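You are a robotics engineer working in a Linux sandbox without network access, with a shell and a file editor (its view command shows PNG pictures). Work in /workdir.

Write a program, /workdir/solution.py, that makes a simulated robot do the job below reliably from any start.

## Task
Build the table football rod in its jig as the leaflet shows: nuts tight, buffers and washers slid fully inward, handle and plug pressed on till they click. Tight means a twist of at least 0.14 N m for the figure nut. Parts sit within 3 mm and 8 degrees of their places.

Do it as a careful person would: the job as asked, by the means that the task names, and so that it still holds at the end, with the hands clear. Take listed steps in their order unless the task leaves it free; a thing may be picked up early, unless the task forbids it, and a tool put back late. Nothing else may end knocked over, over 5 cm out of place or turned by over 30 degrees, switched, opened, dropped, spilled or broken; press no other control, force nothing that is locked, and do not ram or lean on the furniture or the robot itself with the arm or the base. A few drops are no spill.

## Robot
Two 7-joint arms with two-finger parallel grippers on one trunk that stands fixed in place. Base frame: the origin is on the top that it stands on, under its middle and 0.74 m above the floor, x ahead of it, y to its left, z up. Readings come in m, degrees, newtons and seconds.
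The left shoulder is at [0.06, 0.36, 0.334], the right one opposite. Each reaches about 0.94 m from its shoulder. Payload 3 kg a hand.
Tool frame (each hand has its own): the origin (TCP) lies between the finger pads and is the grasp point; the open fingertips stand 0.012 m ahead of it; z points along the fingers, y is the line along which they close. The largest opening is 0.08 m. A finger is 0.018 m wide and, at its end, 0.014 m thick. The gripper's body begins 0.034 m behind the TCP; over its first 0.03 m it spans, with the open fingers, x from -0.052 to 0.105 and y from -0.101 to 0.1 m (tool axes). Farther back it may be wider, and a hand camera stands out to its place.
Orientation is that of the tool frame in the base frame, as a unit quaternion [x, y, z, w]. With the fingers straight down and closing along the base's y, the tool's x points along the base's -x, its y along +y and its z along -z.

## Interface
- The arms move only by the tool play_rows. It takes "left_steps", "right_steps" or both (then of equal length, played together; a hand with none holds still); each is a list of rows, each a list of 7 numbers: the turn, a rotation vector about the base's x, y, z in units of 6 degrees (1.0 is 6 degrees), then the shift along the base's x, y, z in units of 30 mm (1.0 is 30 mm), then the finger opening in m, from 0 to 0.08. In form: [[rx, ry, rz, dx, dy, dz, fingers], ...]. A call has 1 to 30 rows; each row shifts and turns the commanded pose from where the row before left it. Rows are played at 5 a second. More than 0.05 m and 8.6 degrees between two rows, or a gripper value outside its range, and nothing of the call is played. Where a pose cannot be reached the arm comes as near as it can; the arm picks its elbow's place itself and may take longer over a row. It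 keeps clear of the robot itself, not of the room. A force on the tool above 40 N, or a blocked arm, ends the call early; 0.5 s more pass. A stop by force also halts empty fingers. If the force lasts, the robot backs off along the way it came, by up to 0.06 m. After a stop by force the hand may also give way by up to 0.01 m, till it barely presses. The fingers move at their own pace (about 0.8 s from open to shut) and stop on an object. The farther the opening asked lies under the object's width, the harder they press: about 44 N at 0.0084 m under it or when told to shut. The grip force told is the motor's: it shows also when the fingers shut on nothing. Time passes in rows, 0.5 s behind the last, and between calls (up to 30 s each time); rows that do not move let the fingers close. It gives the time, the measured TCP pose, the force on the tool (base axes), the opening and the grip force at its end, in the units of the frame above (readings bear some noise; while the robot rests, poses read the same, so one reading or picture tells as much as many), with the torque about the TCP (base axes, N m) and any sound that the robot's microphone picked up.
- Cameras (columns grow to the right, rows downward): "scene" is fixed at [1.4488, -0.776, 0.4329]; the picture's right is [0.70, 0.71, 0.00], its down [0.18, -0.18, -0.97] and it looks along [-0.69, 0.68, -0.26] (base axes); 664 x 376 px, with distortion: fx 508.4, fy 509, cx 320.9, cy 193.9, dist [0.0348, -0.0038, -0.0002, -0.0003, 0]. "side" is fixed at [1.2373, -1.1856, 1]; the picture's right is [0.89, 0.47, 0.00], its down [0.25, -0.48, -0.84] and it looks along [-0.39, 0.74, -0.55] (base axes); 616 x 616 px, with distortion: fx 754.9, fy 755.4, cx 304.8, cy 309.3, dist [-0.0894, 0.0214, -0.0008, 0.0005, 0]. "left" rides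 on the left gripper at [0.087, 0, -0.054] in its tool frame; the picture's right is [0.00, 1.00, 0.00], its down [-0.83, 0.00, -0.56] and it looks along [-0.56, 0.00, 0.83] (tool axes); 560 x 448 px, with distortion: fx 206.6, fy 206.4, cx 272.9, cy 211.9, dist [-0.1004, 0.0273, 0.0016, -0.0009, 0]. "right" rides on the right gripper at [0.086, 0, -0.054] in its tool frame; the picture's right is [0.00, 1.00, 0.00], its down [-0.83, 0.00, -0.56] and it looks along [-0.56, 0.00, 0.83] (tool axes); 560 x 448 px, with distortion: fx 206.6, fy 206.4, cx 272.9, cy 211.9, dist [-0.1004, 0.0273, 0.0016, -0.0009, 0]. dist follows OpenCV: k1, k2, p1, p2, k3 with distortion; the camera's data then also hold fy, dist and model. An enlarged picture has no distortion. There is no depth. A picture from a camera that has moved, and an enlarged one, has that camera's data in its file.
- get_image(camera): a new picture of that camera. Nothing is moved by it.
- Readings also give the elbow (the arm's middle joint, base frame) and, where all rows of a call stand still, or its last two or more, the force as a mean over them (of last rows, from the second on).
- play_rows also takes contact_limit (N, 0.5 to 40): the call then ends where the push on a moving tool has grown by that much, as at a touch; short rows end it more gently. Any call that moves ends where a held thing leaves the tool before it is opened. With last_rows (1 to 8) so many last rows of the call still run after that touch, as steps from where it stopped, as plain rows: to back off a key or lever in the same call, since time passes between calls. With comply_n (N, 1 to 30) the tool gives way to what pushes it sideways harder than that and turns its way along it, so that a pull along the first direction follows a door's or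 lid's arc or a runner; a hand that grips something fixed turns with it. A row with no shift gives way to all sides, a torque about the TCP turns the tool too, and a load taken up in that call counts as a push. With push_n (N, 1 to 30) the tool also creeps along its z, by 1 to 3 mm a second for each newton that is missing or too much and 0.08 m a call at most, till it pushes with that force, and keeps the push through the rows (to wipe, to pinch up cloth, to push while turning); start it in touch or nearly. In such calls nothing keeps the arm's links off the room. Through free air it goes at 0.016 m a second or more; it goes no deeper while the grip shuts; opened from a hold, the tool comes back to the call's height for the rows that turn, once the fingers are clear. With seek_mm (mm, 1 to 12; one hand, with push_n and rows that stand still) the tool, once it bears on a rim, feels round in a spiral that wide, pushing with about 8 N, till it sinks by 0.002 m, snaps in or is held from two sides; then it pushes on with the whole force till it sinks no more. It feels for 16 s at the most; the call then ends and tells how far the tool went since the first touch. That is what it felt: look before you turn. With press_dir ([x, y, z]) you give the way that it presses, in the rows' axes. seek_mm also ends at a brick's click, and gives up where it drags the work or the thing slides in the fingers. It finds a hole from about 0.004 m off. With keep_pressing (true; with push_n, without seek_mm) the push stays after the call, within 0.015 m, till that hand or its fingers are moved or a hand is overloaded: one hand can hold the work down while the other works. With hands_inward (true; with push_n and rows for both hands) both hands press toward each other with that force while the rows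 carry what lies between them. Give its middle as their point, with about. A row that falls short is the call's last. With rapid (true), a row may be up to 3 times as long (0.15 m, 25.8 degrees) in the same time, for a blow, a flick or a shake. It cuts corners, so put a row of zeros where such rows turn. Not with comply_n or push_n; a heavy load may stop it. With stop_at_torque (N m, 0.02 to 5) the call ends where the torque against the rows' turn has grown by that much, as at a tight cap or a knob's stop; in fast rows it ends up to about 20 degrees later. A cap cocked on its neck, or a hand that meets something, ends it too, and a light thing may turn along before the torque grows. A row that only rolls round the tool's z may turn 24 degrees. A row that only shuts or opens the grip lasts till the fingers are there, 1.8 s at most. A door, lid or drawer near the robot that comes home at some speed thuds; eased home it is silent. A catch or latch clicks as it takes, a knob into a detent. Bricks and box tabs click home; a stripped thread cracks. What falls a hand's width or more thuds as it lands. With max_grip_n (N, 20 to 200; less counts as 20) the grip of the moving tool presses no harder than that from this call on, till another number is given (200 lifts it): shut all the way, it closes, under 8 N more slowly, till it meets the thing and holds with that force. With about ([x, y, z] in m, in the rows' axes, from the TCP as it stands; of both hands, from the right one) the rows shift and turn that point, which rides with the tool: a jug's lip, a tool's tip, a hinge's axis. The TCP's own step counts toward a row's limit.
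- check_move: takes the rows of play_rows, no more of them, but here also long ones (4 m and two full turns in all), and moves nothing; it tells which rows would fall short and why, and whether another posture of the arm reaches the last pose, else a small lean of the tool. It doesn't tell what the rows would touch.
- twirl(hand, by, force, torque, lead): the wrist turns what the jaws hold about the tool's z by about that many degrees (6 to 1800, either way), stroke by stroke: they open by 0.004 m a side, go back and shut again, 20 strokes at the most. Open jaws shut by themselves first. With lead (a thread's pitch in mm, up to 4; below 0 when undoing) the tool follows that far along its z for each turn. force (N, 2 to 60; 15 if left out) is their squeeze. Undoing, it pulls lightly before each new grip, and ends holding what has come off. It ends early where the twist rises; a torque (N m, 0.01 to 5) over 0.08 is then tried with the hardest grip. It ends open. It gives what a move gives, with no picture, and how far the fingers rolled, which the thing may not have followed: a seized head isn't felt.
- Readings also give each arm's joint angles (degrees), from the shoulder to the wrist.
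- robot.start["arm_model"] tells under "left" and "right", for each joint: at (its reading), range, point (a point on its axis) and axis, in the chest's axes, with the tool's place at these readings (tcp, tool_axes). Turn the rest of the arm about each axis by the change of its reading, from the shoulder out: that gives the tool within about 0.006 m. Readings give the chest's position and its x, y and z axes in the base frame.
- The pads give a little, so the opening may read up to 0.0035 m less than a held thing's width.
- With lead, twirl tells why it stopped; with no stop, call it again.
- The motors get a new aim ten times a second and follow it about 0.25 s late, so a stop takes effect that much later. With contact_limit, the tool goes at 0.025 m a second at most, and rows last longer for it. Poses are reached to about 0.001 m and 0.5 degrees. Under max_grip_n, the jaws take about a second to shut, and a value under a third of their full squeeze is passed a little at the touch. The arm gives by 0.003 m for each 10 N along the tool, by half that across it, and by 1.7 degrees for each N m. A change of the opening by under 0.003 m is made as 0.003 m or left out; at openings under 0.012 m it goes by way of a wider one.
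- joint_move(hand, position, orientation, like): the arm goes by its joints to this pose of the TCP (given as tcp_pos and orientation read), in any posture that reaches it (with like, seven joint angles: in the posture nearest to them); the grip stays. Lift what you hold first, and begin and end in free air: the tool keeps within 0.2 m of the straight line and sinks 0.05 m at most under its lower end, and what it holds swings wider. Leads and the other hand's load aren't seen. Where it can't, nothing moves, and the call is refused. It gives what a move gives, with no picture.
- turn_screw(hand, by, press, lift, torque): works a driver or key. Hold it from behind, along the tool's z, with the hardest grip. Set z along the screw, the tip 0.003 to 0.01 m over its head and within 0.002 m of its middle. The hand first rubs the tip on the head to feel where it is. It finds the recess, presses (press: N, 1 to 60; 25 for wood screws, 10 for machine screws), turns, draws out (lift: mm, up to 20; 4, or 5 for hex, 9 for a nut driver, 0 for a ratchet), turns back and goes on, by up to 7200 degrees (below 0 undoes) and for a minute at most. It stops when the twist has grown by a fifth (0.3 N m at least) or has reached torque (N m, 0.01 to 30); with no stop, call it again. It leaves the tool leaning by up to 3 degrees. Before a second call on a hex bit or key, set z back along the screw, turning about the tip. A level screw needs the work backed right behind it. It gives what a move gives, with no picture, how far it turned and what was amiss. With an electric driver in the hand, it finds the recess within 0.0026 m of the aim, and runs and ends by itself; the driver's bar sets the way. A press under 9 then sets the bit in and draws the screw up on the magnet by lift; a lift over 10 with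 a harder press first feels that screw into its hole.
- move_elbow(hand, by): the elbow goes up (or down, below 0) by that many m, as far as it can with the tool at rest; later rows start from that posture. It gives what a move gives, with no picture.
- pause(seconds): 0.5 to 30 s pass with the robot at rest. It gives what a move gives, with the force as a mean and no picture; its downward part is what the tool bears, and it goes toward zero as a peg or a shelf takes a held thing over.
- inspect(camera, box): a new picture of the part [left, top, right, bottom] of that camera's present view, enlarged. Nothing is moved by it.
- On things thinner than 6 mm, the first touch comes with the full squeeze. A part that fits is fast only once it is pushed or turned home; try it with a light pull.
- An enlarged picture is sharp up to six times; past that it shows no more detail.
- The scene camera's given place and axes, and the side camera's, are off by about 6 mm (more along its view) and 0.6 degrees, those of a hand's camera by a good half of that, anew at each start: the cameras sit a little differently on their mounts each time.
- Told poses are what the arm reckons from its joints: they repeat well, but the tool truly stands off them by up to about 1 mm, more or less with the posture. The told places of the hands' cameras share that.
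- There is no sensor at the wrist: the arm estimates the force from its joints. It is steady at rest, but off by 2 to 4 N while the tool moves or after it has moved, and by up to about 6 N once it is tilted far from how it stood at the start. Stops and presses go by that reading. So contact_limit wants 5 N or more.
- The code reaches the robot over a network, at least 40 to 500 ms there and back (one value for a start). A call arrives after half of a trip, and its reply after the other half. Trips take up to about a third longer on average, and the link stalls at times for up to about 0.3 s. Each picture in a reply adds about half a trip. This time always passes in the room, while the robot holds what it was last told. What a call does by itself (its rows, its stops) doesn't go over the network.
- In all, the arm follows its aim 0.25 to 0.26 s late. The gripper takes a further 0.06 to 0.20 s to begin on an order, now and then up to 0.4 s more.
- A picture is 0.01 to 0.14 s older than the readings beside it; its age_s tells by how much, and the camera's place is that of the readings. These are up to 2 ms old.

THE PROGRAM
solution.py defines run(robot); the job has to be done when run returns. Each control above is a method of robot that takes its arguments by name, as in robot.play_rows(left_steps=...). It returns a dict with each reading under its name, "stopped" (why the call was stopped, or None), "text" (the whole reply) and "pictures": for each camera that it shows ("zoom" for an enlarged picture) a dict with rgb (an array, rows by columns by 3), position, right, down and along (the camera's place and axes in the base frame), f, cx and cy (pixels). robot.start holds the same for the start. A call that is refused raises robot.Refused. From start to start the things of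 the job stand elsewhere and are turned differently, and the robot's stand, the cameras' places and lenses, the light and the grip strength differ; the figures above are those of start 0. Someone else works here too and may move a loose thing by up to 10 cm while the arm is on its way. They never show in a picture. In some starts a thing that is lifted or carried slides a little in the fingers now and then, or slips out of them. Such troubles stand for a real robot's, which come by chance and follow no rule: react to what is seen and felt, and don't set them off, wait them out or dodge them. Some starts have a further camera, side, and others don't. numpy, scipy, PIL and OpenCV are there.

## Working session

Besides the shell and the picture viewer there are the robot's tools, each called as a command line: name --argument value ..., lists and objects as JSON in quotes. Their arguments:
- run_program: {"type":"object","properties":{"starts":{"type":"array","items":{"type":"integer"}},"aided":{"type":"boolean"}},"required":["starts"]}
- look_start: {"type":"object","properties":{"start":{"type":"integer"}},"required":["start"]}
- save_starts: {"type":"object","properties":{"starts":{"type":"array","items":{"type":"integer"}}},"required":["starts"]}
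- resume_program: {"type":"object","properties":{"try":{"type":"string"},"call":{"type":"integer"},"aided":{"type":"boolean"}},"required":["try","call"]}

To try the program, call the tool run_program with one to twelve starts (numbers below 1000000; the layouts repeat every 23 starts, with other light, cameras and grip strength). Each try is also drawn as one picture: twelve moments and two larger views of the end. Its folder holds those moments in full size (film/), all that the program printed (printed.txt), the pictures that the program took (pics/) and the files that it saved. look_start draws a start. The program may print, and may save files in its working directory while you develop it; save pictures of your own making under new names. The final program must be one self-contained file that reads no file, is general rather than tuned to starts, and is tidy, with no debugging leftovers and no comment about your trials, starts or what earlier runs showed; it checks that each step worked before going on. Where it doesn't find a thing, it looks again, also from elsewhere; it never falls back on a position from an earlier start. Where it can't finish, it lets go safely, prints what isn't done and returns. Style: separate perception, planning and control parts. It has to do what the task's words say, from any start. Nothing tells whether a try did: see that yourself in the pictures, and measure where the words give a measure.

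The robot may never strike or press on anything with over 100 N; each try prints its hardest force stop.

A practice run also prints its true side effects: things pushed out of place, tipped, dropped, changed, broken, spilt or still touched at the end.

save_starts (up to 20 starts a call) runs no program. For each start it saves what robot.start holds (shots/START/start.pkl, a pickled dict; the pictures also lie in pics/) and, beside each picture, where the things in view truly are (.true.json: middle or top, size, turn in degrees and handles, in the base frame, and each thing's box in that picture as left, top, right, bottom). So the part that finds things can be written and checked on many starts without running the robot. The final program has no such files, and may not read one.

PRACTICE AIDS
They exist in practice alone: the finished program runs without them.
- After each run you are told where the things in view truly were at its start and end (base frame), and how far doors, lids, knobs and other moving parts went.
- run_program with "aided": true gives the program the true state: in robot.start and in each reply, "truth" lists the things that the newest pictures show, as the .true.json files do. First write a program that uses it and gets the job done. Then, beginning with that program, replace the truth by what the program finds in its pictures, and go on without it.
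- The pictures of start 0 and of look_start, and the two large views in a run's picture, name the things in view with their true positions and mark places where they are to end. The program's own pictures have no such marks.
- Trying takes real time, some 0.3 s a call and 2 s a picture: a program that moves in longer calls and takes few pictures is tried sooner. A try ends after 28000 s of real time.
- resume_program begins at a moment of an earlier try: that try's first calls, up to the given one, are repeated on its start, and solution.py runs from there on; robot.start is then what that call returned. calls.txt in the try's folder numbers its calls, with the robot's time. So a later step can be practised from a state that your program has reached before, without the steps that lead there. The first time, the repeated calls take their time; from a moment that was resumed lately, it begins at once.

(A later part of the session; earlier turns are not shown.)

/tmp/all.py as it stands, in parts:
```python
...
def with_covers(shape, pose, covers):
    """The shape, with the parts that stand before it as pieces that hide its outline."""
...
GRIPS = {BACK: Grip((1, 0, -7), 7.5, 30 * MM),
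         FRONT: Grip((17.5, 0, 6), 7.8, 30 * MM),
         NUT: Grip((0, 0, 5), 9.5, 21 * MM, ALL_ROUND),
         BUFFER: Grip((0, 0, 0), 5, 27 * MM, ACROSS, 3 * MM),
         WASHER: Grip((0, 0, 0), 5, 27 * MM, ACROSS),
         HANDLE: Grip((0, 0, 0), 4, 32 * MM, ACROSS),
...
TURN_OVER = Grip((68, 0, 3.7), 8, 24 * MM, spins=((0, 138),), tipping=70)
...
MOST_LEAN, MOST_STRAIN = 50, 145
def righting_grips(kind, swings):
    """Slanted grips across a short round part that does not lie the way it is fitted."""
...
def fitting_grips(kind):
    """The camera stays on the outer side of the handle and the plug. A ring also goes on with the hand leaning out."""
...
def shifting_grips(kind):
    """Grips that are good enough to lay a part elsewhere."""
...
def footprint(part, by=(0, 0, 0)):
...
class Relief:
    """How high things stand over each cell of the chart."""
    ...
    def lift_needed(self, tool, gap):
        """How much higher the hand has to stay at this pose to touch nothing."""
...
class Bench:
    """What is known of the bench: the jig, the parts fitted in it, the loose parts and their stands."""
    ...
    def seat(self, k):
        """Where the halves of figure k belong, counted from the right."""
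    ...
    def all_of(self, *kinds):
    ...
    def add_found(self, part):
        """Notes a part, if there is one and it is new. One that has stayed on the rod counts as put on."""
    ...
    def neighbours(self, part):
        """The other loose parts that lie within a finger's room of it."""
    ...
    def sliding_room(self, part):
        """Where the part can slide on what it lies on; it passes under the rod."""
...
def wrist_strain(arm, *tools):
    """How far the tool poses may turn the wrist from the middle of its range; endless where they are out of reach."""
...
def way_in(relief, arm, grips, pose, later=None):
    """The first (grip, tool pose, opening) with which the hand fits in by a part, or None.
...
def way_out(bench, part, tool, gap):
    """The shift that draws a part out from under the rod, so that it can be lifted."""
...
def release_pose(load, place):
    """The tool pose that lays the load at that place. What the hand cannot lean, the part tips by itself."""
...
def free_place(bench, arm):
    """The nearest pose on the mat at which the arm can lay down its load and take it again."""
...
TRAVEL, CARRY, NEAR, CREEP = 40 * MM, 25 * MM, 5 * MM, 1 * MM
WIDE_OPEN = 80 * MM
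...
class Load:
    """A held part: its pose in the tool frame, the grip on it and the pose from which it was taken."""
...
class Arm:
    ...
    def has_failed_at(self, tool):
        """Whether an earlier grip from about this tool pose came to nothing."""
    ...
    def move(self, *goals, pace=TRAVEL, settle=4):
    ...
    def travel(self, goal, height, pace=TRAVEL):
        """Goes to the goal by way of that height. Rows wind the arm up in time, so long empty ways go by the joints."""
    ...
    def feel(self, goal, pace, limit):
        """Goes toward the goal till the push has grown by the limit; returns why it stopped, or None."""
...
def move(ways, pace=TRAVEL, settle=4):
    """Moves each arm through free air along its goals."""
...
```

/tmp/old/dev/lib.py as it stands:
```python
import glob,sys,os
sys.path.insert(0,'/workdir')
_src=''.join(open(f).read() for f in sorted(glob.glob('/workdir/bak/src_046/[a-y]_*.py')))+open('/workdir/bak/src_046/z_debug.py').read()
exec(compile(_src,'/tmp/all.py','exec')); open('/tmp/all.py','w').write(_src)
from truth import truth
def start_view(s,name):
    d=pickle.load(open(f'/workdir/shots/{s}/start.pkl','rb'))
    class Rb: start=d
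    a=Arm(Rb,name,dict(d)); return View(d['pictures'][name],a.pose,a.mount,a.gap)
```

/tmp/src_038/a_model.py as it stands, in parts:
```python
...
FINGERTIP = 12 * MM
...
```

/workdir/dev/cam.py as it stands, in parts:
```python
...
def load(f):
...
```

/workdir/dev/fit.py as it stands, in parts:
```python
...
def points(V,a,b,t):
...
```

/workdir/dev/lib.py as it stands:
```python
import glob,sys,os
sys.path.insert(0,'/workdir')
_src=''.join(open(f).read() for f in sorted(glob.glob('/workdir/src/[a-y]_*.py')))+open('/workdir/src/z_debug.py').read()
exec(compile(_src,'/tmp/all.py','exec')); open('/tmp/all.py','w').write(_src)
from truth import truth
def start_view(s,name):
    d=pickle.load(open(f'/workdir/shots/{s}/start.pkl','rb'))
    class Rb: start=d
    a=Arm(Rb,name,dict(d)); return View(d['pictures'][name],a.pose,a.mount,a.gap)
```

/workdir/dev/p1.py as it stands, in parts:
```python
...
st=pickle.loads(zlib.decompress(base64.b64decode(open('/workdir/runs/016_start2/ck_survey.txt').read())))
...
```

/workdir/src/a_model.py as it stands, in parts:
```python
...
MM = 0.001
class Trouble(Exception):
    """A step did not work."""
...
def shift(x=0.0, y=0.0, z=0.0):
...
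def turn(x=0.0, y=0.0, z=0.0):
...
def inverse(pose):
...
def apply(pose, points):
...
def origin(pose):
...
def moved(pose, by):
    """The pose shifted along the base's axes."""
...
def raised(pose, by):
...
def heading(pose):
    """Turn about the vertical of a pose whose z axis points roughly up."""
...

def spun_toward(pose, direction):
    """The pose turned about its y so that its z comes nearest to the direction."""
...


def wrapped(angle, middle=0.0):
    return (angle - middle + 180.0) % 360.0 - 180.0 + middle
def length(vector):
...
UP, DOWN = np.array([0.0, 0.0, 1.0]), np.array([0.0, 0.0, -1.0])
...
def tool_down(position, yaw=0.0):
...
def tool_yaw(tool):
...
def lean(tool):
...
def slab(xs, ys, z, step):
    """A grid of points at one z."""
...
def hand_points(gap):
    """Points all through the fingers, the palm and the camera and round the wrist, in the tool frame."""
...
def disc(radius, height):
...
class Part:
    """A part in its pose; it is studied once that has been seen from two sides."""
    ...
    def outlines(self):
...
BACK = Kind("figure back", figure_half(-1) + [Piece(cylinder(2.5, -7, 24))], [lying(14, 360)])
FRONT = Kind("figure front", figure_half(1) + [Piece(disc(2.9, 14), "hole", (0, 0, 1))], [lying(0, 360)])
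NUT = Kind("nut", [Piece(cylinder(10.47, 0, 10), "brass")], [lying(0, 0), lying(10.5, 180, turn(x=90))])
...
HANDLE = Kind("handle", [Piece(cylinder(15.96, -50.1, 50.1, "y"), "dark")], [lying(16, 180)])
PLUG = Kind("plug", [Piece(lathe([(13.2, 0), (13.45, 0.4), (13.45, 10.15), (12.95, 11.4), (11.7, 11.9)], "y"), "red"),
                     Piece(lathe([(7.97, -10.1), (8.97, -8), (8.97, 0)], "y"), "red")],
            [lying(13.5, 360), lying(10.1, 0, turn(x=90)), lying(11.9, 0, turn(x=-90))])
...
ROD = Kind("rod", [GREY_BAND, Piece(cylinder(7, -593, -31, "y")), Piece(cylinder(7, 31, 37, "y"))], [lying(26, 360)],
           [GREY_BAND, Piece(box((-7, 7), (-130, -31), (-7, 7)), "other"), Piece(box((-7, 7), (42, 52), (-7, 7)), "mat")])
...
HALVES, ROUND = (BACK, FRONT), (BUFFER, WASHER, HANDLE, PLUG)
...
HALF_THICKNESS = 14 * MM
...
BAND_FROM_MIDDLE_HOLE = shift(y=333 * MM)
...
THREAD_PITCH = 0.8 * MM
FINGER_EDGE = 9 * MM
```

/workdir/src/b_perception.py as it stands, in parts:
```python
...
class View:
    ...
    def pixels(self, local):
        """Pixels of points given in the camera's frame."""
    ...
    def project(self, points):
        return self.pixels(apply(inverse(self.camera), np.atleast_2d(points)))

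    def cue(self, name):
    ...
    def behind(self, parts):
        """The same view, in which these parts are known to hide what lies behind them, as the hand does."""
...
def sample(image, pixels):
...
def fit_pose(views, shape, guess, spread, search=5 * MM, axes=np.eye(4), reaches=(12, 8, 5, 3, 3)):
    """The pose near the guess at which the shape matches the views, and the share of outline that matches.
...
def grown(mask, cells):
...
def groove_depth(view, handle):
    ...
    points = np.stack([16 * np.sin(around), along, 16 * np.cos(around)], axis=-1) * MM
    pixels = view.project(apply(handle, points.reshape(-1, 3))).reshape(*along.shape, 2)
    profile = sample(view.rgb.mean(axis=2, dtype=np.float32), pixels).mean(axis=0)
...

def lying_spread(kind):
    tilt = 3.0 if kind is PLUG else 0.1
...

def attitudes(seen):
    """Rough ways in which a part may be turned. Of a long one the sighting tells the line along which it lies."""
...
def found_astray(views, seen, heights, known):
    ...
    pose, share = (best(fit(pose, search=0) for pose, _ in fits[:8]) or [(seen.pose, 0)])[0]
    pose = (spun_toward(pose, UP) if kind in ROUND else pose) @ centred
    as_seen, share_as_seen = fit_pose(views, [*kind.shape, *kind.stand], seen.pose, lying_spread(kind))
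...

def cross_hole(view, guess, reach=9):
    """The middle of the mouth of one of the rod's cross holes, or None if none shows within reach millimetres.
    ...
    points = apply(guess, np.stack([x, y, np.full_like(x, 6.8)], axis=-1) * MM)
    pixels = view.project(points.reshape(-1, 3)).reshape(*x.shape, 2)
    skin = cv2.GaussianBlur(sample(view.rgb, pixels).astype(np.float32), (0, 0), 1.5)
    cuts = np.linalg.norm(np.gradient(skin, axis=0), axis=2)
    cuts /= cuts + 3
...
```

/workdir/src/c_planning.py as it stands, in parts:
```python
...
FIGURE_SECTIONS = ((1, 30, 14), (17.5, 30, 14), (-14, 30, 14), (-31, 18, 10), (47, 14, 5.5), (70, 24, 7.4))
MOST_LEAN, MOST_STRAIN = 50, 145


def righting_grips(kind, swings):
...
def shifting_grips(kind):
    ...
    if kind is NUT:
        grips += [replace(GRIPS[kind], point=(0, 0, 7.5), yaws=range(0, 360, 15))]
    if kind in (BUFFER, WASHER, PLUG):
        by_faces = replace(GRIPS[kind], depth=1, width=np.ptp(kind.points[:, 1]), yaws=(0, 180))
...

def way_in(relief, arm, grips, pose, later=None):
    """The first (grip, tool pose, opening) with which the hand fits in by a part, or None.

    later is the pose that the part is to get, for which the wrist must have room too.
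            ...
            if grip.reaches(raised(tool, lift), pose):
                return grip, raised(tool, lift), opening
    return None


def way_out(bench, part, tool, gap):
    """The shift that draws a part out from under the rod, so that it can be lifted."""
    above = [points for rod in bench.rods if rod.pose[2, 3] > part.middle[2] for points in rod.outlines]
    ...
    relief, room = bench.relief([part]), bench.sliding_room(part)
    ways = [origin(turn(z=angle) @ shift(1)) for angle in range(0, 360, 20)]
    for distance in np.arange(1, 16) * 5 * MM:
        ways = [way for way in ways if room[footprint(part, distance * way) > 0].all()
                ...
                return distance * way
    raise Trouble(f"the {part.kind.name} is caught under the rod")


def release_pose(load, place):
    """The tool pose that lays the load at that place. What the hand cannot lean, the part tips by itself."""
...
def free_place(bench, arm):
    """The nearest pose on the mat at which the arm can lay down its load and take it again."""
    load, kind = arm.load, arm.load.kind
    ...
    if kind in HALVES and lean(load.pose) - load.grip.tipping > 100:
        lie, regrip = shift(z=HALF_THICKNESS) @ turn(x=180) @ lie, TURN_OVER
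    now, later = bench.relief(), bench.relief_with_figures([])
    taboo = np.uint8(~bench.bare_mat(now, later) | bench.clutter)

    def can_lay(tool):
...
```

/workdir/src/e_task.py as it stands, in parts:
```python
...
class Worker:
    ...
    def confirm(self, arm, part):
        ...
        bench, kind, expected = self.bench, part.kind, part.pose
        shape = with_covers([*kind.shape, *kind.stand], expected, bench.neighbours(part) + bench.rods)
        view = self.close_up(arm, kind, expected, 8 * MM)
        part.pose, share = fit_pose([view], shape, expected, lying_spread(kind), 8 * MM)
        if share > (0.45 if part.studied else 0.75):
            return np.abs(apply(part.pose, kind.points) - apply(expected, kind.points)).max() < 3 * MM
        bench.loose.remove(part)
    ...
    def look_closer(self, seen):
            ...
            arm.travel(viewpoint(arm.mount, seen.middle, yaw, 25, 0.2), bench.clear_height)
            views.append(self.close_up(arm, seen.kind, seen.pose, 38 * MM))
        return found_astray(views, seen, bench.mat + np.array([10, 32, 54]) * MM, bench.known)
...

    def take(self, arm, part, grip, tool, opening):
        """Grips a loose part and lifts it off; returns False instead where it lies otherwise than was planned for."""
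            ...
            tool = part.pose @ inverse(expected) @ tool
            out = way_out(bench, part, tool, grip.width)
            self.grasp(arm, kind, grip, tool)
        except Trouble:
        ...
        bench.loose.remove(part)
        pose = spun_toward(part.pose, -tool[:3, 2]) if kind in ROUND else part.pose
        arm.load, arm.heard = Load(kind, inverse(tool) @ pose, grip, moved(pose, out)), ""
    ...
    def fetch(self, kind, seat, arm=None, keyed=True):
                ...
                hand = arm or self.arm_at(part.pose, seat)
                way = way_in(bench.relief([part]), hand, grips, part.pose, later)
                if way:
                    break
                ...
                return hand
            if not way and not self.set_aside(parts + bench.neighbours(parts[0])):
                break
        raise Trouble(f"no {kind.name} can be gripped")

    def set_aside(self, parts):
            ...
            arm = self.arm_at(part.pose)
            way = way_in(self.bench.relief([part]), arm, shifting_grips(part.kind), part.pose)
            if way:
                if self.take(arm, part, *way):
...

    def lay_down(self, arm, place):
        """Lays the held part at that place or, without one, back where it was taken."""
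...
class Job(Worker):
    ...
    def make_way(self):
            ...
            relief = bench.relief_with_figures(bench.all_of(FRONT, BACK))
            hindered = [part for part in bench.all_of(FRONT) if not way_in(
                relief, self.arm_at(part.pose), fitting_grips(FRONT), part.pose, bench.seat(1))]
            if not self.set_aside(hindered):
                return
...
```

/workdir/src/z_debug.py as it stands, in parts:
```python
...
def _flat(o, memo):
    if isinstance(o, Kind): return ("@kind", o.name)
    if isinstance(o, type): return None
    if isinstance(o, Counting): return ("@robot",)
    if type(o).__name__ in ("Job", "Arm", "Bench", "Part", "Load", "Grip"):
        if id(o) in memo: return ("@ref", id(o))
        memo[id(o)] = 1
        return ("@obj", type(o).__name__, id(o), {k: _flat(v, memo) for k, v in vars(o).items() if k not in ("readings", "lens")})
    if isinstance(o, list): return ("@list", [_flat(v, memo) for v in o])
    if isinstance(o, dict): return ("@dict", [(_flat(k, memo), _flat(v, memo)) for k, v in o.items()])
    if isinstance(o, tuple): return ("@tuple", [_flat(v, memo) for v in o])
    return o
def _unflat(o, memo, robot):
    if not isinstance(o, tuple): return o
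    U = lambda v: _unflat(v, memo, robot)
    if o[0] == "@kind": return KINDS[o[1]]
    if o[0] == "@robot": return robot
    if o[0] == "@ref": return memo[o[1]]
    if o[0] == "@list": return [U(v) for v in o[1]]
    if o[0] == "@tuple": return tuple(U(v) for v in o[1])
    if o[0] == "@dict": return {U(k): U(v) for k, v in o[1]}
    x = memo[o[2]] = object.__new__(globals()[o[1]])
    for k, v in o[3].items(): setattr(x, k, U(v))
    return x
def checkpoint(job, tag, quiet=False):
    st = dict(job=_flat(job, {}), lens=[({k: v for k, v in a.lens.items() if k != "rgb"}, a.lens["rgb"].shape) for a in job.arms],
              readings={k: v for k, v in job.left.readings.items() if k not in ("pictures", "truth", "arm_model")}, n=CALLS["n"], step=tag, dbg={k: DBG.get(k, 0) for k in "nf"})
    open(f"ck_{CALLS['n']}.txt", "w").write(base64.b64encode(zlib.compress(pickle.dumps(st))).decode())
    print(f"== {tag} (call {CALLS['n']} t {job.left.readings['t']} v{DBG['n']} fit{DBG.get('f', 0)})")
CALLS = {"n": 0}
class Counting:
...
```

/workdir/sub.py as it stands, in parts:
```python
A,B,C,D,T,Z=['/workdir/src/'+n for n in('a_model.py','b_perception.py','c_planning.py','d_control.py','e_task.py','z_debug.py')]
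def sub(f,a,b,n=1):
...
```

```bash
cd /workdir && cat > /tmp/e.py <<'EOF'
import sys; sys.path.insert(0,'/workdir')
from sub import *
between(A,'def spun_toward(','def wrapped(','')
sub(A,'''FINGER_EDGE = 9 * MM
''','''FINGER_EDGE, FINGERTIP = 9 * MM, 12 * MM
NUT_FACE = shift(z=10 * MM)


def spun_toward(kind, pose, direction):
    """The pose; for a round part, turned about its axis so that its top, as it lies on its rim, faces that way."""
    x, y, z = direction @ pose[:3, :3]
    if kind is NUT:
        return pose @ turn(z=np.degrees(np.arctan2(-x, y)))
    return pose @ turn(y=np.degrees(np.arctan2(x, z))) if kind in ROUND else pose
''')
between(B,'def lying_spread(','def attitudes(','''def is_countersunk(view, face):
    """Whether the bore in a nut's face has the wider mouth that belongs at the bottom."""
    middles, rgb = slab((-1, 1), (-1, 1), 0, 0.2)[:, None], cv2.GaussianBlur(view.rgb, (0, 0), 1.0)
    rings = (apply(face, middles + disc(radius, 0)) for radius in (3.5, 4.1, 4.7))
    inner, outer, beyond = (np.log(sample(rgb, view.project(ring)) + 20.0) for ring in rings)
    on_rim = (np.abs(inner - outer) - np.abs(outer - beyond) > 0.06).any(axis=2)
    return on_rim.mean(axis=1).max() > 0.72


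def right_way_round(view, kind, pose):
    """A handle's or nut's outline is the same from both ends; the grooves or the bore tell which is which."""
    if kind is HANDLE:
        return max(pose, pose @ turn(z=180), key=lambda handle: groove_depth(view, handle))
    if kind is NUT:
        sight, overturned = origin(view.camera) - origin(pose), pose @ NUT_FACE @ turn(x=180)
        for facing, averted in ((pose, overturned), (overturned, pose)):
            if sight @ facing[:3, 2] > 0.4 * length(sight):
                return averted if is_countersunk(view, facing @ NUT_FACE) else facing
    return pose


def fit_lying(views, kind, guess, search=5 * MM):
    """Like fit_pose, for a part that may have slid and turned on what it lies on."""
    turns_unseen = any(repeat == 0 and abs(lie[2, :3] @ guess[2, :3]) > 0.95 for lie, repeat in kind.lies)
    rocking = 3.0 if kind is PLUG else 0.1
    spread = 6 * MM, 6 * MM, 0.1 * MM, rocking, rocking, 0.1 if turns_unseen else 8.0
    return fit_pose(views, [*kind.shape, *kind.stand], guess, spread, search)


def recognised(view, seen, mat, least):
    """The part that a close-up shows lying where one was seen from afar or earlier, or None."""
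    kind, guesses = seen.kind, [seen.pose]
    for lie, repeat in kind.lies:
        yaws = [heading(seen.pose)] if kind.is_long else range(0, max(repeat, 1), 30)
        guesses += [shift(*origin(seen.pose)[:2], mat) @ turn(z=yaw) @ lie for yaw in yaws]
    pose, share = max((fit_lying([view], kind, guess, 9 * MM) for guess in guesses), key=lambda fit: fit[1])
    if kind is FRONT and shows_stud(view, pose @ shift(z=HALF_THICKNESS)):
        kind = BACK
        pose, share = fit_lying([view], kind, pose @ shift(z=HALF_THICKNESS))
    return Part(kind, right_way_round(view, kind, pose)) if share > least else None


''')
between(B,'    pose = (spun_toward(pose, UP) if','def cross_hole(','''    pose = spun_toward(kind, pose, UP) @ centred
    as_seen, share_as_seen = fit_lying(views, kind, seen.pose)
    if share_as_seen > share - 0.1:
        pose, share = as_seen, share_as_seen
    for view in views:
        pose = right_way_round(view, kind, pose)
    return Part(kind, pose, studied=True) if share > 0.5 else None


''')
sub(B,'''        return self.pixels(apply(inverse(self.camera), np.atleast_2d(points)))
''','''        return self.pixels(apply(inverse(self.camera), points).reshape(-1, 3)).reshape(*points.shape[:-1], 2)
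''')
sub(B,"view.project(apply(handle, points.reshape(-1, 3))).reshape(*along.shape, 2)","view.project(apply(handle, points))")
sub(B,'''    pixels = view.project(apply(handle, points))
    profile = sample(view.rgb.mean(axis=2, dtype=np.float32), pixels).mean(axis=0)
''','''    profile = sample(view.rgb.mean(axis=2, dtype=np.float32), view.project(apply(handle, points))).mean(axis=0)
''')
sub(B,'''    pixels = view.project(points.reshape(-1, 3)).reshape(*x.shape, 2)
    skin = cv2.GaussianBlur(sample(view.rgb, pixels).astype(np.float32), (0, 0), 1.5)
''','''    skin = cv2.GaussianBlur(sample(view.rgb, view.project(points)).astype(np.float32), (0, 0), 1.5)
''')
sub(T,'''        shape = with_covers([*kind.shape, *kind.stand], expected, bench.neighbours(part) + bench.rods)
        view = self.close_up(arm, kind, expected, 8 * MM)
        part.pose, share = fit_pose([view], shape, expected, lying_spread(kind), 8 * MM)
        if share > (0.45 if part.studied else 0.75):
''','''        view = self.close_up(arm, kind, expected, 8 * MM).behind(bench.neighbours(part) + bench.rods)
        part.pose, share = fit_lying([view], kind, expected, 8 * MM)
        if share > (0.45 if part.studied else 0.75):
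            if kind is NUT:
                part.pose = right_way_round(view, kind, part.pose)
''')
sub(T,"views.append(self.close_up(arm, seen.kind, seen.pose, 38 * MM))","views.append(self.close_up(arm, seen.kind, seen.pose, 38 * MM).behind(bench.rods))")
sub(T,"pose = spun_toward(part.pose, -tool[:3, 2]) if kind in ROUND else part.pose","pose = spun_toward(kind, part.pose, -tool[:3, 2])")
EOF
python3 /tmp/e.py; grep -n "lying_spread\|\.project(" src/*.py dev/*.py | cut -c1-170
```

```text
src/b_perception.py:57:        return hull(self.project(points))[1]
src/b_perception.py:272:        pixels = view.project(points)
src/b_perception.py:367:    middle, around = (np.median(sample(green, view.project(apply(top_face, disc(radius, 0)))[None]))
src/b_perception.py:378:    profile = sample(view.rgb.mean(axis=2, dtype=np.float32), view.project(apply(handle, points))).mean(axis=0)
src/b_perception.py:387:    inner, outer, beyond = (np.log(sample(rgb, view.project(ring)) + 20.0) for ring in rings)
src/b_perception.py:471:    skin = cv2.GaussianBlur(sample(view.rgb, view.project(points)).astype(np.float32), (0, 0), 1.5)
src/d_control.py:189:        pixels = whole.project(points)
dev/col.py:9:    q=v.project(P); ok=((q>3)&(q<v.size-4)).all(1); c=v.rgb[q[ok,1].astype(int),q[ok,0].astype(int)].astype(float)+1
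dev/col.py:15:            q=v.project(np.array([p]))[0]
dev/face_c.py:24:                v=load_view(f); pose,sh=fit_pose([v],NUT.shape,T,lying_spread(NUT),.008)
dev/face_t.py:7:    return sample(view.rgb,view.project(P.reshape(-1,3)).reshape(*x.shape,2))
dev/face_t3.py:7:    pixels = [view.project(apply(face, (middles + disc(r, 0)).reshape(-1, 3))).reshape(len(middles), -1, 2) for r in rs]
dev/h.py:9:        q=(v.project(apply(a.pose,B[::10]))+.5)*k
dev/h.py:12:    c=((v.project(apply(a.pose,[[0.02,0,-.08]]))[0])*k).astype(int); im=cv2.copyMakeBorder(im,400,400,400,400,0); ims.append(cv2.resize(im[c[1]:c[1]+800,c[0]:
dev/hole.py:7:        q=v.project(np.array([[.361,y,.042]]))[0]
dev/prof.py:14:        q = v.project(apply(arm.pose, box((-130, 130), (-130, 130), (-190, 20))))
dev/prof.py:21:                cv2.circle(im, tuple((v.project(apply(arm.pose, np.array(P) * MM))[0] * 1.5).astype(int)), 4 if a == 0 and z == 0 else 2, (0, 0, 255) if a 
dev/t3.py:8:    p0=j.measure(L,FRONT,part.pose,lying_spread(FRONT),8*MM); print('before',p6(p0))
dev/t3.py:17:    p1=j.measure(L,FRONT,moved(p0,(.015,0,0)),lying_spread(FRONT),20*MM); print('after',p6(p1)); part.pose=p1
dev/w.py:8:    im=sample(v.rgb,v.project(P.reshape(-1,3)).reshape(*s.shape,2))[::-1,:,::-1]; ims.append(im)
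dev/w2.py:10:        q=v.project(np.array([*w,.0225]))[0]
dev/w2.py:15:                fits=[fit_pose([v],[*WASHER.shape,*WASHER.stand],shift(*origin(seen.pose)[:2],.009)@turn(z=y)@WASHER.lies[0][0],lying_spread(WASHER),9*MM) fo
```

```bash
cd /workdir && cat > /tmp/e.py <<'EOF'
import sys; sys.path.insert(0,'/workdir')
from sub import *
sub(C,'''def way_in(relief, arm, grips, pose, later=None):
    """The first (grip, tool pose, opening) with which the hand fits in by a part, or None.
''','''def ways_in(relief, arm, grips, pose, later=None):
    """Each (grip, tool pose, opening) with which the hand fits in by a part, the best first.
''')
sub(C,'''                return grip, raised(tool, lift), opening
    return None
''','''                yield grip, raised(tool, lift), opening
''')
sub(C,'''"""The shift that draws a part out from under the rod, so that it can be lifted."""''','''"""The shift that draws a gripped part out from under the rod, so that it can be lifted; or None."""''')
sub(C,'''    ways = [origin(turn(z=angle) @ shift(1)) for angle in range(0, 360, 20)]
    for distance''','''    ways = LEVEL_WAYS
    for distance''')
sub(C,'''    raise Trouble(f"the {part.kind.name} is caught under the rod")
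''','''    return None


def way_to_take(bench, arm, part, grips, later=None):
    """The best way in by a loose part from which there is a way out, with that; or None."""
    for grip, tool, opening in ways_in(bench.relief([part]), arm, grips, part.pose, later):
        out = way_out(bench, part, tool, grip.width)
        if out is not None:
            return grip, tool, opening, out
    return None


def way_to_drag(bench, arm, part, distance=30 * MM):
    """The wide open tool's pose with one fingertip on top of a part, and a shift into more room; or None."""
    relief, room, points = bench.relief([part]), bench.sliding_room(part), part.outlines[0]
    top = points[points[:, 2] > points[:, 2].max() - MM].mean(axis=0)
    clearance = cv2.distanceTransform(np.uint8(relief.heights < top[2]), cv2.DIST_L2, 3)
    tools = [tool_down(top + (FINGERTIP + MM) * UP, yaw) @ shift(y=aside * MM - WIDE_OPEN / 2)
             for aside in (-7, -2, 3, 7) for yaw in range(0, 360, 15)]
    tools = [tool for tool in tools if wrist_strain(arm, tool) < MOST_STRAIN and not arm.has_failed_at(tool)]
    for way in sorted(LEVEL_WAYS, key=lambda way: -clearance[Chart.cells_of(top + distance * way)]):
        path = np.linspace(0, distance * way, 7)
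        if all(room[footprint(part, by) > 0].all() for by in path):
            for tool in tools:
                if not any(relief.lift_needed(moved(tool, by), WIDE_OPEN - MM) for by in path):
                    return tool, path[-1]
    return None
''')
sub(C,'''MOST_LEAN, MOST_STRAIN = 50, 145
''','''MOST_LEAN, MOST_STRAIN = 50, 145
LEVEL_WAYS = [origin(turn(z=angle) @ shift(1)) for angle in range(0, 360, 20)]
''')
sub(C,'''        grips += [replace(GRIPS[kind], point=(0, 0, 7.5), yaws=range(0, 360, 15))]
''','''        grips += [replace(GRIPS[kind], point=(0, 0, 7.5), yaws=range(0, 360, 15)), *righting_grips(kind, (132,))]
''')
sub(C,'''        lie, regrip = shift(z=HALF_THICKNESS) @ turn(x=180) @ lie, TURN_OVER
''','''        lie, regrip = shift(z=HALF_THICKNESS) @ turn(x=180) @ lie, TURN_OVER
    if kind is NUT and lean(load.pose) > 100:
        lie, regrip = kind.lies[1][0], righting_grips(kind, (60,))[0]
''')
sub(C,'''    """The nearest pose on the mat at which the arm can lay down its load and take it again."""''','''    """The nearest pose on the mat at which the arm can lay down its load and take it again, or None.

    The load is laid the way it is fitted, unless that is too far a turn for one grip.
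    """''')
sub(T,'''    def take(self, arm, part, grip, tool, opening):''','''    def take(self, arm, part, grip, tool, opening, out):''')
sub(T,'''            out = way_out(bench, part, tool, grip.width)
''','')
sub(T,'''                way = way_in(bench.relief([part]), hand, grips, part.pose, later)
''','''                way = way_to_take(bench, hand, part, grips, later)
''')
sub(T,'''            if not way and not self.set_aside(parts + bench.neighbours(parts[0])):
                break
''','''            if not (way or self.set_aside(parts + bench.neighbours(parts[0])) or self.drag_out(parts[0])):
                break
''')
sub(T,'''            way = way_in(self.bench.relief([part]), arm, shifting_grips(part.kind), part.pose)
''','''            way = way_to_take(self.bench, arm, part, shifting_grips(part.kind))
''')
sub(T,'''    def lay_down(self, arm, place):''','''    def drag_out(self, part):
        """Draws a part that cannot be gripped into more room, with a fingertip; returns whether there is a way."""
        bench, arm = self.bench, self.arm_at(part.pose)
        way = way_to_drag(bench, arm, part)
        if way:
            tool, by = way
            arm.opening = WIDE_OPEN
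            arm.failures.append(tool)
            self.use(arm).travel(self.hover(tool), bench.clear_height)
            arm.feel(raised(tool, -4 * MM), 2 * MM, TOUCH)
            if arm.pose[2, 3] < tool[2, 3] + 2 * MM:
                arm.move(raised(arm.aim, -1.5 * MM), pace=CREEP, settle=0)
                arm.feel(moved(arm.aim, by), 2 * MM, 3 * TOUCH)
            arm.move(self.hover(arm.aim), pace=NEAR)
            bench.loose.remove(part)
            bench.add_found(self.look_closer(Part(part.kind, moved(part.pose, by / 2))))
        return bool(way)

    def lay_down(self, arm, place):''')
sub(T,'''            hindered = [part for part in bench.all_of(FRONT) if not way_in(
                relief, self.arm_at(part.pose), fitting_grips(FRONT), part.pose, bench.seat(1))]
''','''            hindered = [part for part in bench.all_of(FRONT) if not any(ways_in(
                relief, self.arm_at(part.pose), fitting_grips(FRONT), part.pose, bench.seat(1)))]
''')
EOF
python3 /tmp/e.py; cat dev/p2.py; grep -n "way_in" dev/*.py | cut -c1-120; ls runs/047_start148/ck* runs/047_start155/ck*
```

```text
exec(open('/workdir/dev/p1.py').read().split('ims=[]')[0])
def P(x,y,z,r,p,h):
    T=shift(x*MM,y*MM,z*MM); T[:3,:3]=Rotation.from_euler('xyz',[r,p,h],degrees=True).as_matrix(); return T
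cases=[(BACK,2,0,P(533,-52,34,90,10,11)),(BACK,2,0,P(523,-40,35,123,13,1)),(BACK,2,0,P(492,-62,35,119,0,5)),(BACK,2,0,P(480,-44,36,0,0,19)),(BACK,2,0,P(490,-69,36,90,0,-6)),
(BACK,0,0,P(462,-155,59,-2,-13,0)),(BACK,0,0,P(455,-155,55,0,0,0)),(BACK,0,0,P(455,-110,36,-90,0,0)),(BACK,1,0,P(455,-110,36,-90,0,0)),(FRONT,3,0,P(463,-137,61,1,5,-2)),(FRONT,3,0,P(455,-155,55,0,0,0)),(FRONT,3,1,P(595,146,23,180,0,127))]
cases+=[(FRONT,3,1,P(595,-150,23,180,0,h)) for h in range(0,360,60)]+[(FRONT,3,1,P(500,-80,35,180,0,0)),(FRONT,3,1,P(470,70,36,90,0,10)),(FRONT,3,1,P(470,30,21,0,0,0)),(FRONT,3,1,P(470,70,21,0,0,80)),(FRONT,3,1,P(456,70,62,0,10,20))]
cases+=[(NUT,3,3,P(x,y,21,0,0,0)) for x,y in((456,70),(456,26),(470,26),(500,20),(500,-5),(420,20),(490,-35))]+[(NUT,3,3,P(470,-5,69,0,0,0))]
for kind,nb,nf,T in cases:
    b=Bench(st['jig']); b.on_mat,b.wood=st['on_mat'],st['wood']
    b.loose=[Part(KINDS[n],p) for n,p in st['loose'] if n not in('figure front','figure back')]+[Part(FRONT,U) for U in LAY[0][:2-min(nf,2)+(kind is BACK)]]
    b.rests|=grown(Chart.drawn(b.all_of(ROD)[0].outlines),12)>0
    b.loose+=[Part(BACK,P(602,y,23,0,0,0)) for y in (-85,-155)[:max(0,2-nb)]]
    b.fitted=[Part(BACK,b.seat(k)) for k in range(nb)]+[Part(FRONT,b.seat(k)) for k in range(nf)]
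    if nb==3: b.loose=[p for p in b.loose if p.kind is not ROD]; b.fitted.append(Part(ROD,b.seat(1)@BAND_FROM_MIDDLE_HOLE))
    p=Part(kind,T); b.loose.append(p); out=[]; t0=time.time(); seat=b.seat(nb if kind is BACK else nf%3)
    for _ in range(3):
        w=way_in(b.relief([p]),arm_at(p.pose,seat),fitting_grips(kind),p.pose,seat if kind is not NUT else None); direct=bool(w)
        arm=arm_at(p.pose); w=w or way_in(b.relief([p]),arm,shifting_grips(kind),p.pose)
        if not w: out.append('NO GRIP'); break
        g,tool,o=w
        try: wo=way_out(b,p,tool,g.width)
        except Trouble: out.append('CAUGHT'); break
        out.append(f"{'fit' if direct else 'shift'} x{g.point[0]:.0f} {g.spins[0]} {g.slant} lean{lean(tool):.0f} out{(wo[:2]*1e3).round()}")
        if direct: break
        b.loose.remove(p); arm.load=Load(kind,inverse(tool)@p.pose,g,p.pose); q=free_place(b,arm)
        if q is None: out.append('NO PLACE'); break
        r=release_pose(arm.load,q); out.append(f"->{p6(q)[[0,1,3,5]].round()} lean{lean(r):.0f} yaw{tool_yaw(r):.0f} air{(apply(r@arm.load.pose,kind.points)[:,2].min()-b.mat)*1e3:.0f}"); p=Part(kind,q); b.loose.append(p)
    builtins.print(kind.name[-5:],p6(T).round().astype(int),f'{time.time()-t0:.0f}s',' '.join('; '.join(out).split()))
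dev/p1.py:38:            arm=arm_at(p.pose); w=way_in(b.relief([p]),arm,shifting_grips(p.kind),p.pose)
dev/p1.py:46:        hind=[p for p in b.all_of(FRONT) if not way_in(relief,arm_at(p.pose),fitting_grips(FRONT),p.pose,b.
dev/p1.py:54:                a=arm_at(p.pose,b.seat(k)); w=way_in(b.relief([p]),a,fitting_grips(FRONT),p.pose,b.seat(k))
dev/p2.py:17:        w=way_in(b.relief([p]),arm_at(p.pose,seat),fitting_grips(kind),p.pose,seat if kind is not NUT else 
dev/p2.py:18:        arm=arm_at(p.pose); w=w or way_in(b.relief([p]),arm,shifting_grips(kind),p.pose)
runs/047_start148/ck_0.txt
runs/047_start148/ck_169.txt
runs/047_start148/ck_246.txt
runs/047_start148/ck_271.txt
runs/047_start148/ck_332.txt
runs/047_start148/ck_390.txt
runs/047_start148/ck_42.txt
runs/047_start148/ck_500.txt
runs/047_start148/ck_69.txt
runs/047_start148/ck_87.txt
runs/047_start155/ck_0.txt
runs/047_start155/ck_106.txt
runs/047_start155/ck_188.txt
runs/047_start155/ck_213.txt
runs/047_start155/ck_295.txt
runs/047_start155/ck_318.txt
runs/047_start155/ck_370.txt
runs/047_start155/ck_42.txt
runs/047_start155/ck_583.txt
runs/047_start155/ck_597.txt
runs/047_start155/ck_71.txt
runs/047_start155/ck_89.txt
```

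```bash
cd /workdir && python3 - <<'EOF'
import re
s=open('dev/p1.py').read()
s=s.replace("ims=[]","def way_in(*a): return next(ways_in(*a),None)\nims=[]",1)
open('dev/p1.py','w').write(s)
EOF
cat > dev/p3.py <<'EOF'
# planner test: nuts anywhere on the plate
exec(open('/workdir/dev/p1.py').read().split('ims=[]')[0])
def P(x,y,z,r,p,h):
    T=shift(x*MM,y*MM,z*MM); T[:3,:3]=Rotation.from_euler('xyz',[r,p,h],degrees=True).as_matrix(); return T
rng=np.random.default_rng(int(sys.argv[1])); N=int(sys.argv[2])
cases=[(0,P(483.8,-65.8,21.5,0,0,0)),(1,P(461,-80,21.3,0,0,0)),(1,P(487.5,-53,21.3,0,0,0)),(0,P(430,-77,31.3,180,0,0)),(0,P(600,-20,19,180,0,0)),(0,P(600,-20,19.5,90,0,40))] if sys.argv[1]=='0' else []
while len(cases)<N:
    x,y=rng.uniform(410,516),rng.uniform(-125,115)
    if abs(y+5)<30: continue
    z,r=[(21.3,0),(21.3,0),(31.3,180),(31.8,90)][rng.integers(4)]
    cases.append((rng.integers(3),P(x,y,z,r,0,rng.uniform(0,360) if r==90 else 0)))
for nn,T in cases:
    kind=NUT
    b=Bench(st['jig']); b.on_mat,b.wood=st['on_mat'],st['wood']
    b.loose=[Part(KINDS[n],p) for n,p in st['loose'] if n not in('figure front','figure back')]
    b.rests|=grown(Chart.drawn(b.all_of(ROD)[0].outlines),12)>0
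    b.loose=[p for p in b.loose if p.kind is not ROD]
    b.fitted=[Part(K,b.seat(k)) for k in range(3) for K in HALVES]+[Part(ROD,b.seat(1)@BAND_FROM_MIDDLE_HOLE)]+[Part(NUT,raised(b.seat(k),.014)) for k in range(nn)]
    p=Part(kind,T); b.loose.append(p); out=[]; t0=time.time(); seat=b.seat(nn)
    for _ in range(7):
        w=way_to_take(b,arm_at(p.pose,seat),p,fitting_grips(kind)); direct=bool(w)
        arm=arm_at(p.pose); w=w or way_to_take(b,arm,p,shifting_grips(kind))
        if not w:
            d=way_to_drag(b,arm,p)
            if not d: out.append('STUCK'); break
            p.pose=moved(p.pose,d[1]); out.append(f'drag{(d[1][:2]*1e3).round().astype(int)} yaw{tool_yaw(d[0]):.0f}'); continue
        g,tool,o,wo=w
        out.append(f"{'fit' if direct else 'shift'} {g.slant} yaw{tool_yaw(tool):.0f}"+(f" out{(wo[:2]*1e3).round()}" if wo.any() else ''))
        if direct: break
        b.loose.remove(p); arm.load=Load(kind,inverse(tool)@spun_toward(kind,p.pose,-tool[:3,2]),g,p.pose); q=free_place(b,arm)
        if q is None: out.append('NO PLACE'); break
        r=release_pose(arm.load,q); out.append(f"->{p6(q)[[0,1,3,5]].round().astype(int)} lean{lean(r):.0f} air{(apply(r@arm.load.pose,kind.points)[:,2].min()-b.mat)*1e3:.0f}"); p=Part(kind,q); b.loose.append(p)
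    builtins.print(nn,p6(T).round().astype(int)[[0,1,3,5]],f'{time.time()-t0:.0f}s',' '.join('; '.join(out).split()))
EOF
cd dev && python3 p3.py 0 26
```

```text
0 [484 -66   0   0] 0s fit (0, 0) yaw0
1 [461 -80   0   0] 1s STUCK
1 [488 -53   0   0] 0s drag[ 23 -19] yaw60; fit (0, 0) yaw90
0 [430 -77 180   0] 1s drag[-30 0] yaw60; drag[-23 19] yaw0; drag[-28 10] yaw150; drag[-15 26] yaw30; drag[-5 30] yaw0; drag[ 5 30] yaw0; drag[-5 30] yaw0
0 [600 -20 180   0] 1s drag[ 5 -30] yaw0; drag[ 15 -26] yaw0; drag[ 15 -26] yaw0; drag[ 15 -26] yaw0; drag[ 28 -10] yaw0; drag[ 5 -30] yaw0; drag[ 5 30] yaw0
0 [600 -20  90  40] 0s shift (0, 60) yaw130; ->[600 -16 0 45] lean30 air2; fit (0, 0) yaw45
0 [478 -60   0   0] 0s shift (0, -22) yaw180 out[5. 0.]; ->[552 -64 0 -90] lean22 air0; fit (0, 0) yaw-0
2 [412  70 180   0] 1s drag[-30 0] yaw0; drag[-30 0] yaw0; drag[-23 19] yaw0; drag[ 5 -30] yaw0; drag[-5 30] yaw0; drag[ 5 -30] yaw0; drag[-5 30] yaw0
1 [474  50 180   0] 1s drag[30 0] yaw-105; drag[23 19] yaw0; drag[ 23 -19] yaw0; drag[-23 19] yaw0; drag[ 23 -19] yaw0; drag[-23 19] yaw0; drag[ 23 -19] yaw0
0 [509  71 180   0] 1s drag[ 28 -10] yaw30; drag[-23 19] yaw30; drag[ 23 -19] yaw30; drag[-23 19] yaw30; drag[ 23 -19] yaw30; drag[-23 19] yaw30; drag[ 23 -19] yaw30
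2 [ 501 -117   90   63] 0s drag[15 26] yaw0; drag[28 10] yaw0; shift (0, 60) yaw153; ->[552 -80 0 -90] lean30 air3; fit (0, 0) yaw-0
2 [413 -95   0   0] 0s fit (0, 0) yaw180
2 [ 451  114   90 -113] 0s STUCK
1 [479  40 180   0] 1s drag[28 10] yaw15; drag[15 26] yaw15; drag[ 23 -19] yaw15; drag[-23 19] yaw15; drag[ 23 -19] yaw15; drag[-23 19] yaw15; drag[ 23 -19] yaw15
1 [424  48  90 112] 16s drag[-30 0] yaw0; shift (0, 132) yaw-158; NO PLACE
2 [461  88   0   0] 1s drag[30 0] yaw-90; fit (0, 0) yaw0
1 [504 -70 180   0] 1s drag[ 28 -10] yaw30; drag[30 0] yaw0; drag[30 0] yaw0; drag[30 0] yaw0; drag[30 0] yaw0; drag[30 0] yaw0; drag[ 5 -30] yaw0
2 [419  75   0   0] 0s fit (0, 0) yaw0
0 [435  85   0   0] 0s drag[-30 0] yaw60; fit (0, 0) yaw90
1 [446 -89  90 -73] 0s drag[-30 0] yaw75; shift (0, 60) yaw17; ->[376 -72 0 90] lean30 air2; fit (0, 0) yaw-0
1 [ 434 -113  180    0] 1s drag[-28 10] yaw90; drag[-15 26] yaw0; drag[-23 19] yaw0; drag[-28 10] yaw150; drag[-5 30] yaw60; drag[-5 30] yaw0; drag[ 5 30] yaw0
1 [ 431 -103  180    0] 1s drag[-28 10] yaw75; drag[-15 26] yaw0; drag[-28 10] yaw0; drag[-23 19] yaw150; drag[-5 30] yaw30; drag[ 5 -30] yaw30; drag[-5 30] yaw30
0 [442  36  90 -21] 0s STUCK
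1 [ 449 -100  180    0] 1s drag[-30 0] yaw90; drag[-23 19] yaw0; drag[-23 19] yaw0; drag[-28 10] yaw150; drag[-15 26] yaw30; drag[ 5 30] yaw0; drag[-5 30] yaw0
1 [515 103   0   0] 0s fit (0, 0) yaw-90
1 [466  64   0   0] 0s drag[30 0] yaw-90; fit (0, 0) yaw0
```

```bash
cd /workdir/dev && cat > /tmp/t.py <<'EOF'
exec(open('/workdir/dev/p1.py').read().split('ims=[]')[0])
def P(x,y,z,r,p,h):
    T=shift(x*MM,y*MM,z*MM); T[:3,:3]=Rotation.from_euler('xyz',[r,p,h],degrees=True).as_matrix(); return T
b=Bench(st['jig']); rel=Relief(np.full(Chart.CELLS,b.mat),[])
for name,T,sw in [('flat',P(600,-20,b.mat*1e3+10,180,0,0),s) for s in (132,135,138,142,-150,-145)]+[('rim',P(600,-20,b.mat*1e3+10.5,90,0,0),s) for s in (42,45,48,60,-60)]:
    g=righting_grips(NUT,(sw,))[0]; t=min(g.tools(T),key=lean); l=rel.lift_needed(t,.037)
    pts=apply(t,hand_points(.037)); k=np.argmin(pts[:,2])
    builtins.print(name,sw,'lean',round(lean(t)),'lift',round(l*1e3,1),'pt',apply(inverse(raised(t,l))@T,(0,0,.005))*1e3,'lowest',hand_points(.037)[k]*1e3)
EOF
python3 /tmp/t.py
```

```text
Traceback (most recent call last):
  File "/tmp/t.py", line 1, in <module>
    exec(open('/workdir/dev/p1.py').read().split('ims=[]')[0])
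    ~~~~^^^^^^^^^^^^^^^^^^^^^^^^^^^^^^^^^^^^^^^^^^^^^^^^^^^^^^
  File "<string>", line 1, in <module>
ModuleNotFoundError: No module named 'lib'
```

```bash
cd /workdir/dev && PYTHONPATH=/workdir/dev python3 /tmp/t.py; head -30 p1.py | cut -c1-200
```

```text
from lib import *
import time
st=pickle.loads(zlib.decompress(base64.b64decode(open('/workdir/runs/016_start2/ck_survey.txt').read())))
LAY=pickle.load(open('/workdir/dev/lay.pkl','rb'))
class FA:
    def __init__(s,side): s.side=side; s.load=None; s.shoulder=np.array([.06,.36*side,.334])
    failures=[]; has_failed_at=Arm.has_failed_at; reaches=Arm.reaches; bearing=Arm.bearing; wrist_turn=Arm.wrist_turn
    yaw=Arm.yaw
L,R=FA(1),FA(-1)
def arm_at(*poses): return L if sum(p[1,3] for p in poses)>0 else R
def way_in(*a): return next(ways_in(*a),None)
ims=[]
_wo=way_out
def way_out(*a):
    try: return _wo(*a)
    except Trouble: return None
C=np.array([apply(T,(.0175,0,0)) for l in LAY.values() for T in l]); print(C.min(0),C.max(0))
def gap(a,b):
    A=Chart.drawn(a);Bm=Chart.drawn(b); return cv2.distanceTransform(1-A,cv2.DIST_L2,5)[Bm>0].min()*2
fixed=[o for n,p in st['loose'] if n not in('figure front','rod') for o in Part(KINDS[n],p).outlines]+Part(PLATE,st['jig']).outlines
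rest=[box((343,379),(270,290),(9,40))]
print('min gaps',[min(gap(Part(FRONT,T).outlines,o) for l in LAY.values() for T in l) for o in (fixed,rest)],min(gap(Part(FRONT,l[i]).outlines,Part(FRONT,l[i-1]).outlines) for l in LAY.values() for i 
rng=np.random.default_rng(0); N=int(sys.argv[1]) if len(sys.argv)>1 else 0
for s in range(23,23+N):
    l=[]
    while len(l)<3:
        T=shift(rng.uniform(C[:,0].min()-.005,C[:,0].max()+.005),rng.uniform(C[:,1].min()-.005,C[:,1].max()+.005),.009)@turn(z=rng.uniform(0,360))@shift(-.0175); o=Part(FRONT,T).outlines
        if np.vstack(o)[:,0].max()<.70 and gap(o,fixed)>14 and gap(o,rest)>1 and all(gap(o,Part(FRONT,U).outlines)>20 for U in l): l.append(T)
    LAY[s]=l
for s in LAY:Traceback (most recent call last):
  File "/tmp/t.py", line 1, in <module>
    exec(open('/workdir/dev/p1.py').read().split('ims=[]')[0])
    ~~~~^^^^^^^^^^^^^^^^^^^^^^^^^^^^^^^^^^^^^^^^^^^^^^^^^^^^^^
  File "<string>", line 1, in <module>
  File "/workdir/dev/lib.py", line 4, in <module>
    exec(compile(_src,'/tmp/all.py','exec')); open('/tmp/all.py','w').write(_src)
    ~~~~^^^^^^^^^^^^^^^^^^^^^^^^^^^^^^^^^^^^
  File "/tmp/all.py", line 18, in <module>
    import cv2
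ModuleNotFoundError: No module named 'cv2'
```

```bash
cd /workdir/dev && cp /tmp/t.py t_.py && python3 t_.py
```

```text
flat 132 lean 48 lift 34.2 pt [25.4   0.   26.37] lowest [100. -14. -49.]
flat 135 lean 45 lift 28.6 pt [20.21  0.   23.71] lowest [100. -14. -49.]
flat 138 lean 42 lift 22.9 pt [15.32  0.   20.52] lowest [100. -14. -49.]
flat 142 lean 38 lift 15.2 pt [ 9.36  0.   15.47] lowest [100. -14. -49.]
flat -150 lean 30 lift 7.2 pt [-3.61  0.    9.75] lowest [ -9.7 -33.5  12. ]
flat -145 lean 35 lift 7.5 pt [-4.32  0.    9.67] lowest [ -9.7 -33.5  12. ]
rim 42 lean 48 lift 28.7 pt [21.32 -0.   22.69] lowest [100. -14. -49.]
rim 45 lean 45 lift 23.1 pt [16.33 -0.   19.83] lowest [100. -14. -49.]
rim 48 lean 42 lift 17.4 pt [11.64 -0.   16.43] lowest [100. -14. -49.]
rim 60 lean 30 lift 1.7 pt [0.86 0.   4.98] lowest [  9.7 -33.5  12. ]
rim -60 lean 30 lift 1.7 pt [-0.86 -0.    4.98] lowest [-9.7  29.75 12.  ]
```

```bash
cd /workdir && cat > /tmp/e.py <<'EOF'
import sys; sys.path.insert(0,'/workdir')
from sub import *
sub(C,"righting_grips(kind, (132,))","righting_grips(kind, (-132,))")
between(C,'def way_to_drag(','def release_pose(','''def way_to_drag(bench, arm, part, distance=30 * MM):
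    """The wide open tool's pose with one fingertip on top of a part, and a shift into more room; or None."""
    relief, room, points = bench.relief([part]), bench.sliding_room(part), part.outlines[0]
    top = points[points[:, 2] > points[:, 2].max() - MM].mean(axis=0)
    clearance = np.minimum(cv2.distanceTransform(np.uint8(relief.heights < top[2]), cv2.DIST_L2, 3), 35)
    gains = [clearance[Chart.cells_of(top + distance * way)] - clearance[Chart.cells_of(top)] for way in LEVEL_WAYS]
    tools = [tool_down(top + (FINGERTIP + MM) * UP, yaw) @ shift(y=finger * (aside * MM - WIDE_OPEN / 2))
             for aside in (-7, -2, 3, 7) for yaw in range(0, 360, 15) for finger in (1, -1)]
    tools = [tool for tool in tools if wrist_strain(arm, tool) < MOST_STRAIN and not arm.has_failed_at(tool)]
    for path in (np.linspace(0, distance * LEVEL_WAYS[k], 7) for k in np.argsort(gains)[::-1] if gains[k] > 0):
        if all(room[footprint(part, by) > 0].all() for by in path):
            for tool in tools:
                if not any(relief.lift_needed(moved(tool, by), WIDE_OPEN - MM) for by in path):
                    return tool, path[-1]
    return None


''')
EOF
python3 /tmp/e.py; cd dev && python3 p3.py 0 26
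```

```text
0 [484 -66   0   0] 0s fit (0, 0) yaw0
1 [461 -80   0   0] 1s drag[ 28 -10] yaw90; fit (0, 0) yaw0
1 [488 -53   0   0] 0s drag[ 28 -10] yaw0; fit (0, 0) yaw90
0 [430 -77 180   0] 14s drag[-30 0] yaw15; shift (0, -132) yaw-180; NO PLACE
0 [600 -20 180   0] 0s drag[ 5 -30] yaw0; STUCK
0 [600 -20  90  40] 0s shift (0, 60) yaw130; ->[600 -16 0 45] lean30 air2; fit (0, 0) yaw45
0 [478 -60   0   0] 0s shift (0, -22) yaw180 out[5. 0.]; ->[552 -64 0 -90] lean22 air0; fit (0, 0) yaw-0
2 [412  70 180   0] 14s shift (0, -132) yaw-180; NO PLACE
1 [474  50 180   0] 0s drag[30 0] yaw-105; drag[23 19] yaw0; STUCK
0 [509  71 180   0] 0s drag[ 28 -10] yaw30; STUCK
2 [ 501 -117   90   63] 0s drag[ 5 30] yaw0; drag[28 10] yaw15; shift (0, 60) yaw153; ->[552 -80 0 -90] lean30 air0; fit (0, 0) yaw-0
2 [413 -95   0   0] 0s fit (0, 0) yaw180
2 [ 451  114   90 -113] 0s STUCK
1 [479  40 180   0] 0s drag[28 10] yaw15; drag[15 26] yaw15; STUCK
1 [424  48  90 112] 0s drag[-30 0] yaw0; drag[-28 10] yaw0; STUCK
2 [461  88   0   0] 1s drag[30 0] yaw-90; fit (0, 0) yaw0
1 [504 -70 180   0] 10s shift (0, -132) yaw0; NO PLACE
2 [419  75   0   0] 0s fit (0, 0) yaw0
0 [435  85   0   0] 0s drag[-30 0] yaw60; fit (0, 0) yaw90
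1 [446 -89  90 -73] 0s drag[-30 0] yaw75; shift (0, 60) yaw17; ->[376 -72 0 90] lean30 air2; fit (0, 0) yaw-0
1 [ 434 -113  180    0] 14s drag[-28 10] yaw90; drag[-15 26] yaw0; shift (0, -132) yaw-180; NO PLACE
1 [ 431 -103  180    0] 13s drag[-28 10] yaw75; shift (0, -132) yaw-180; NO PLACE
0 [442  36  90 -21] 0s drag[-28 10] yaw-90; drag[-28 10] yaw0; drag[-28 10] yaw0; STUCK
1 [ 449 -100  180    0] 14s drag[-30 0] yaw90; drag[-23 19] yaw0; shift (0, -132) yaw-180; NO PLACE
1 [515 103   0   0] 0s fit (0, 0) yaw-90
1 [466  64   0   0] 0s drag[30 0] yaw-90; fit (0, 0) yaw0
```

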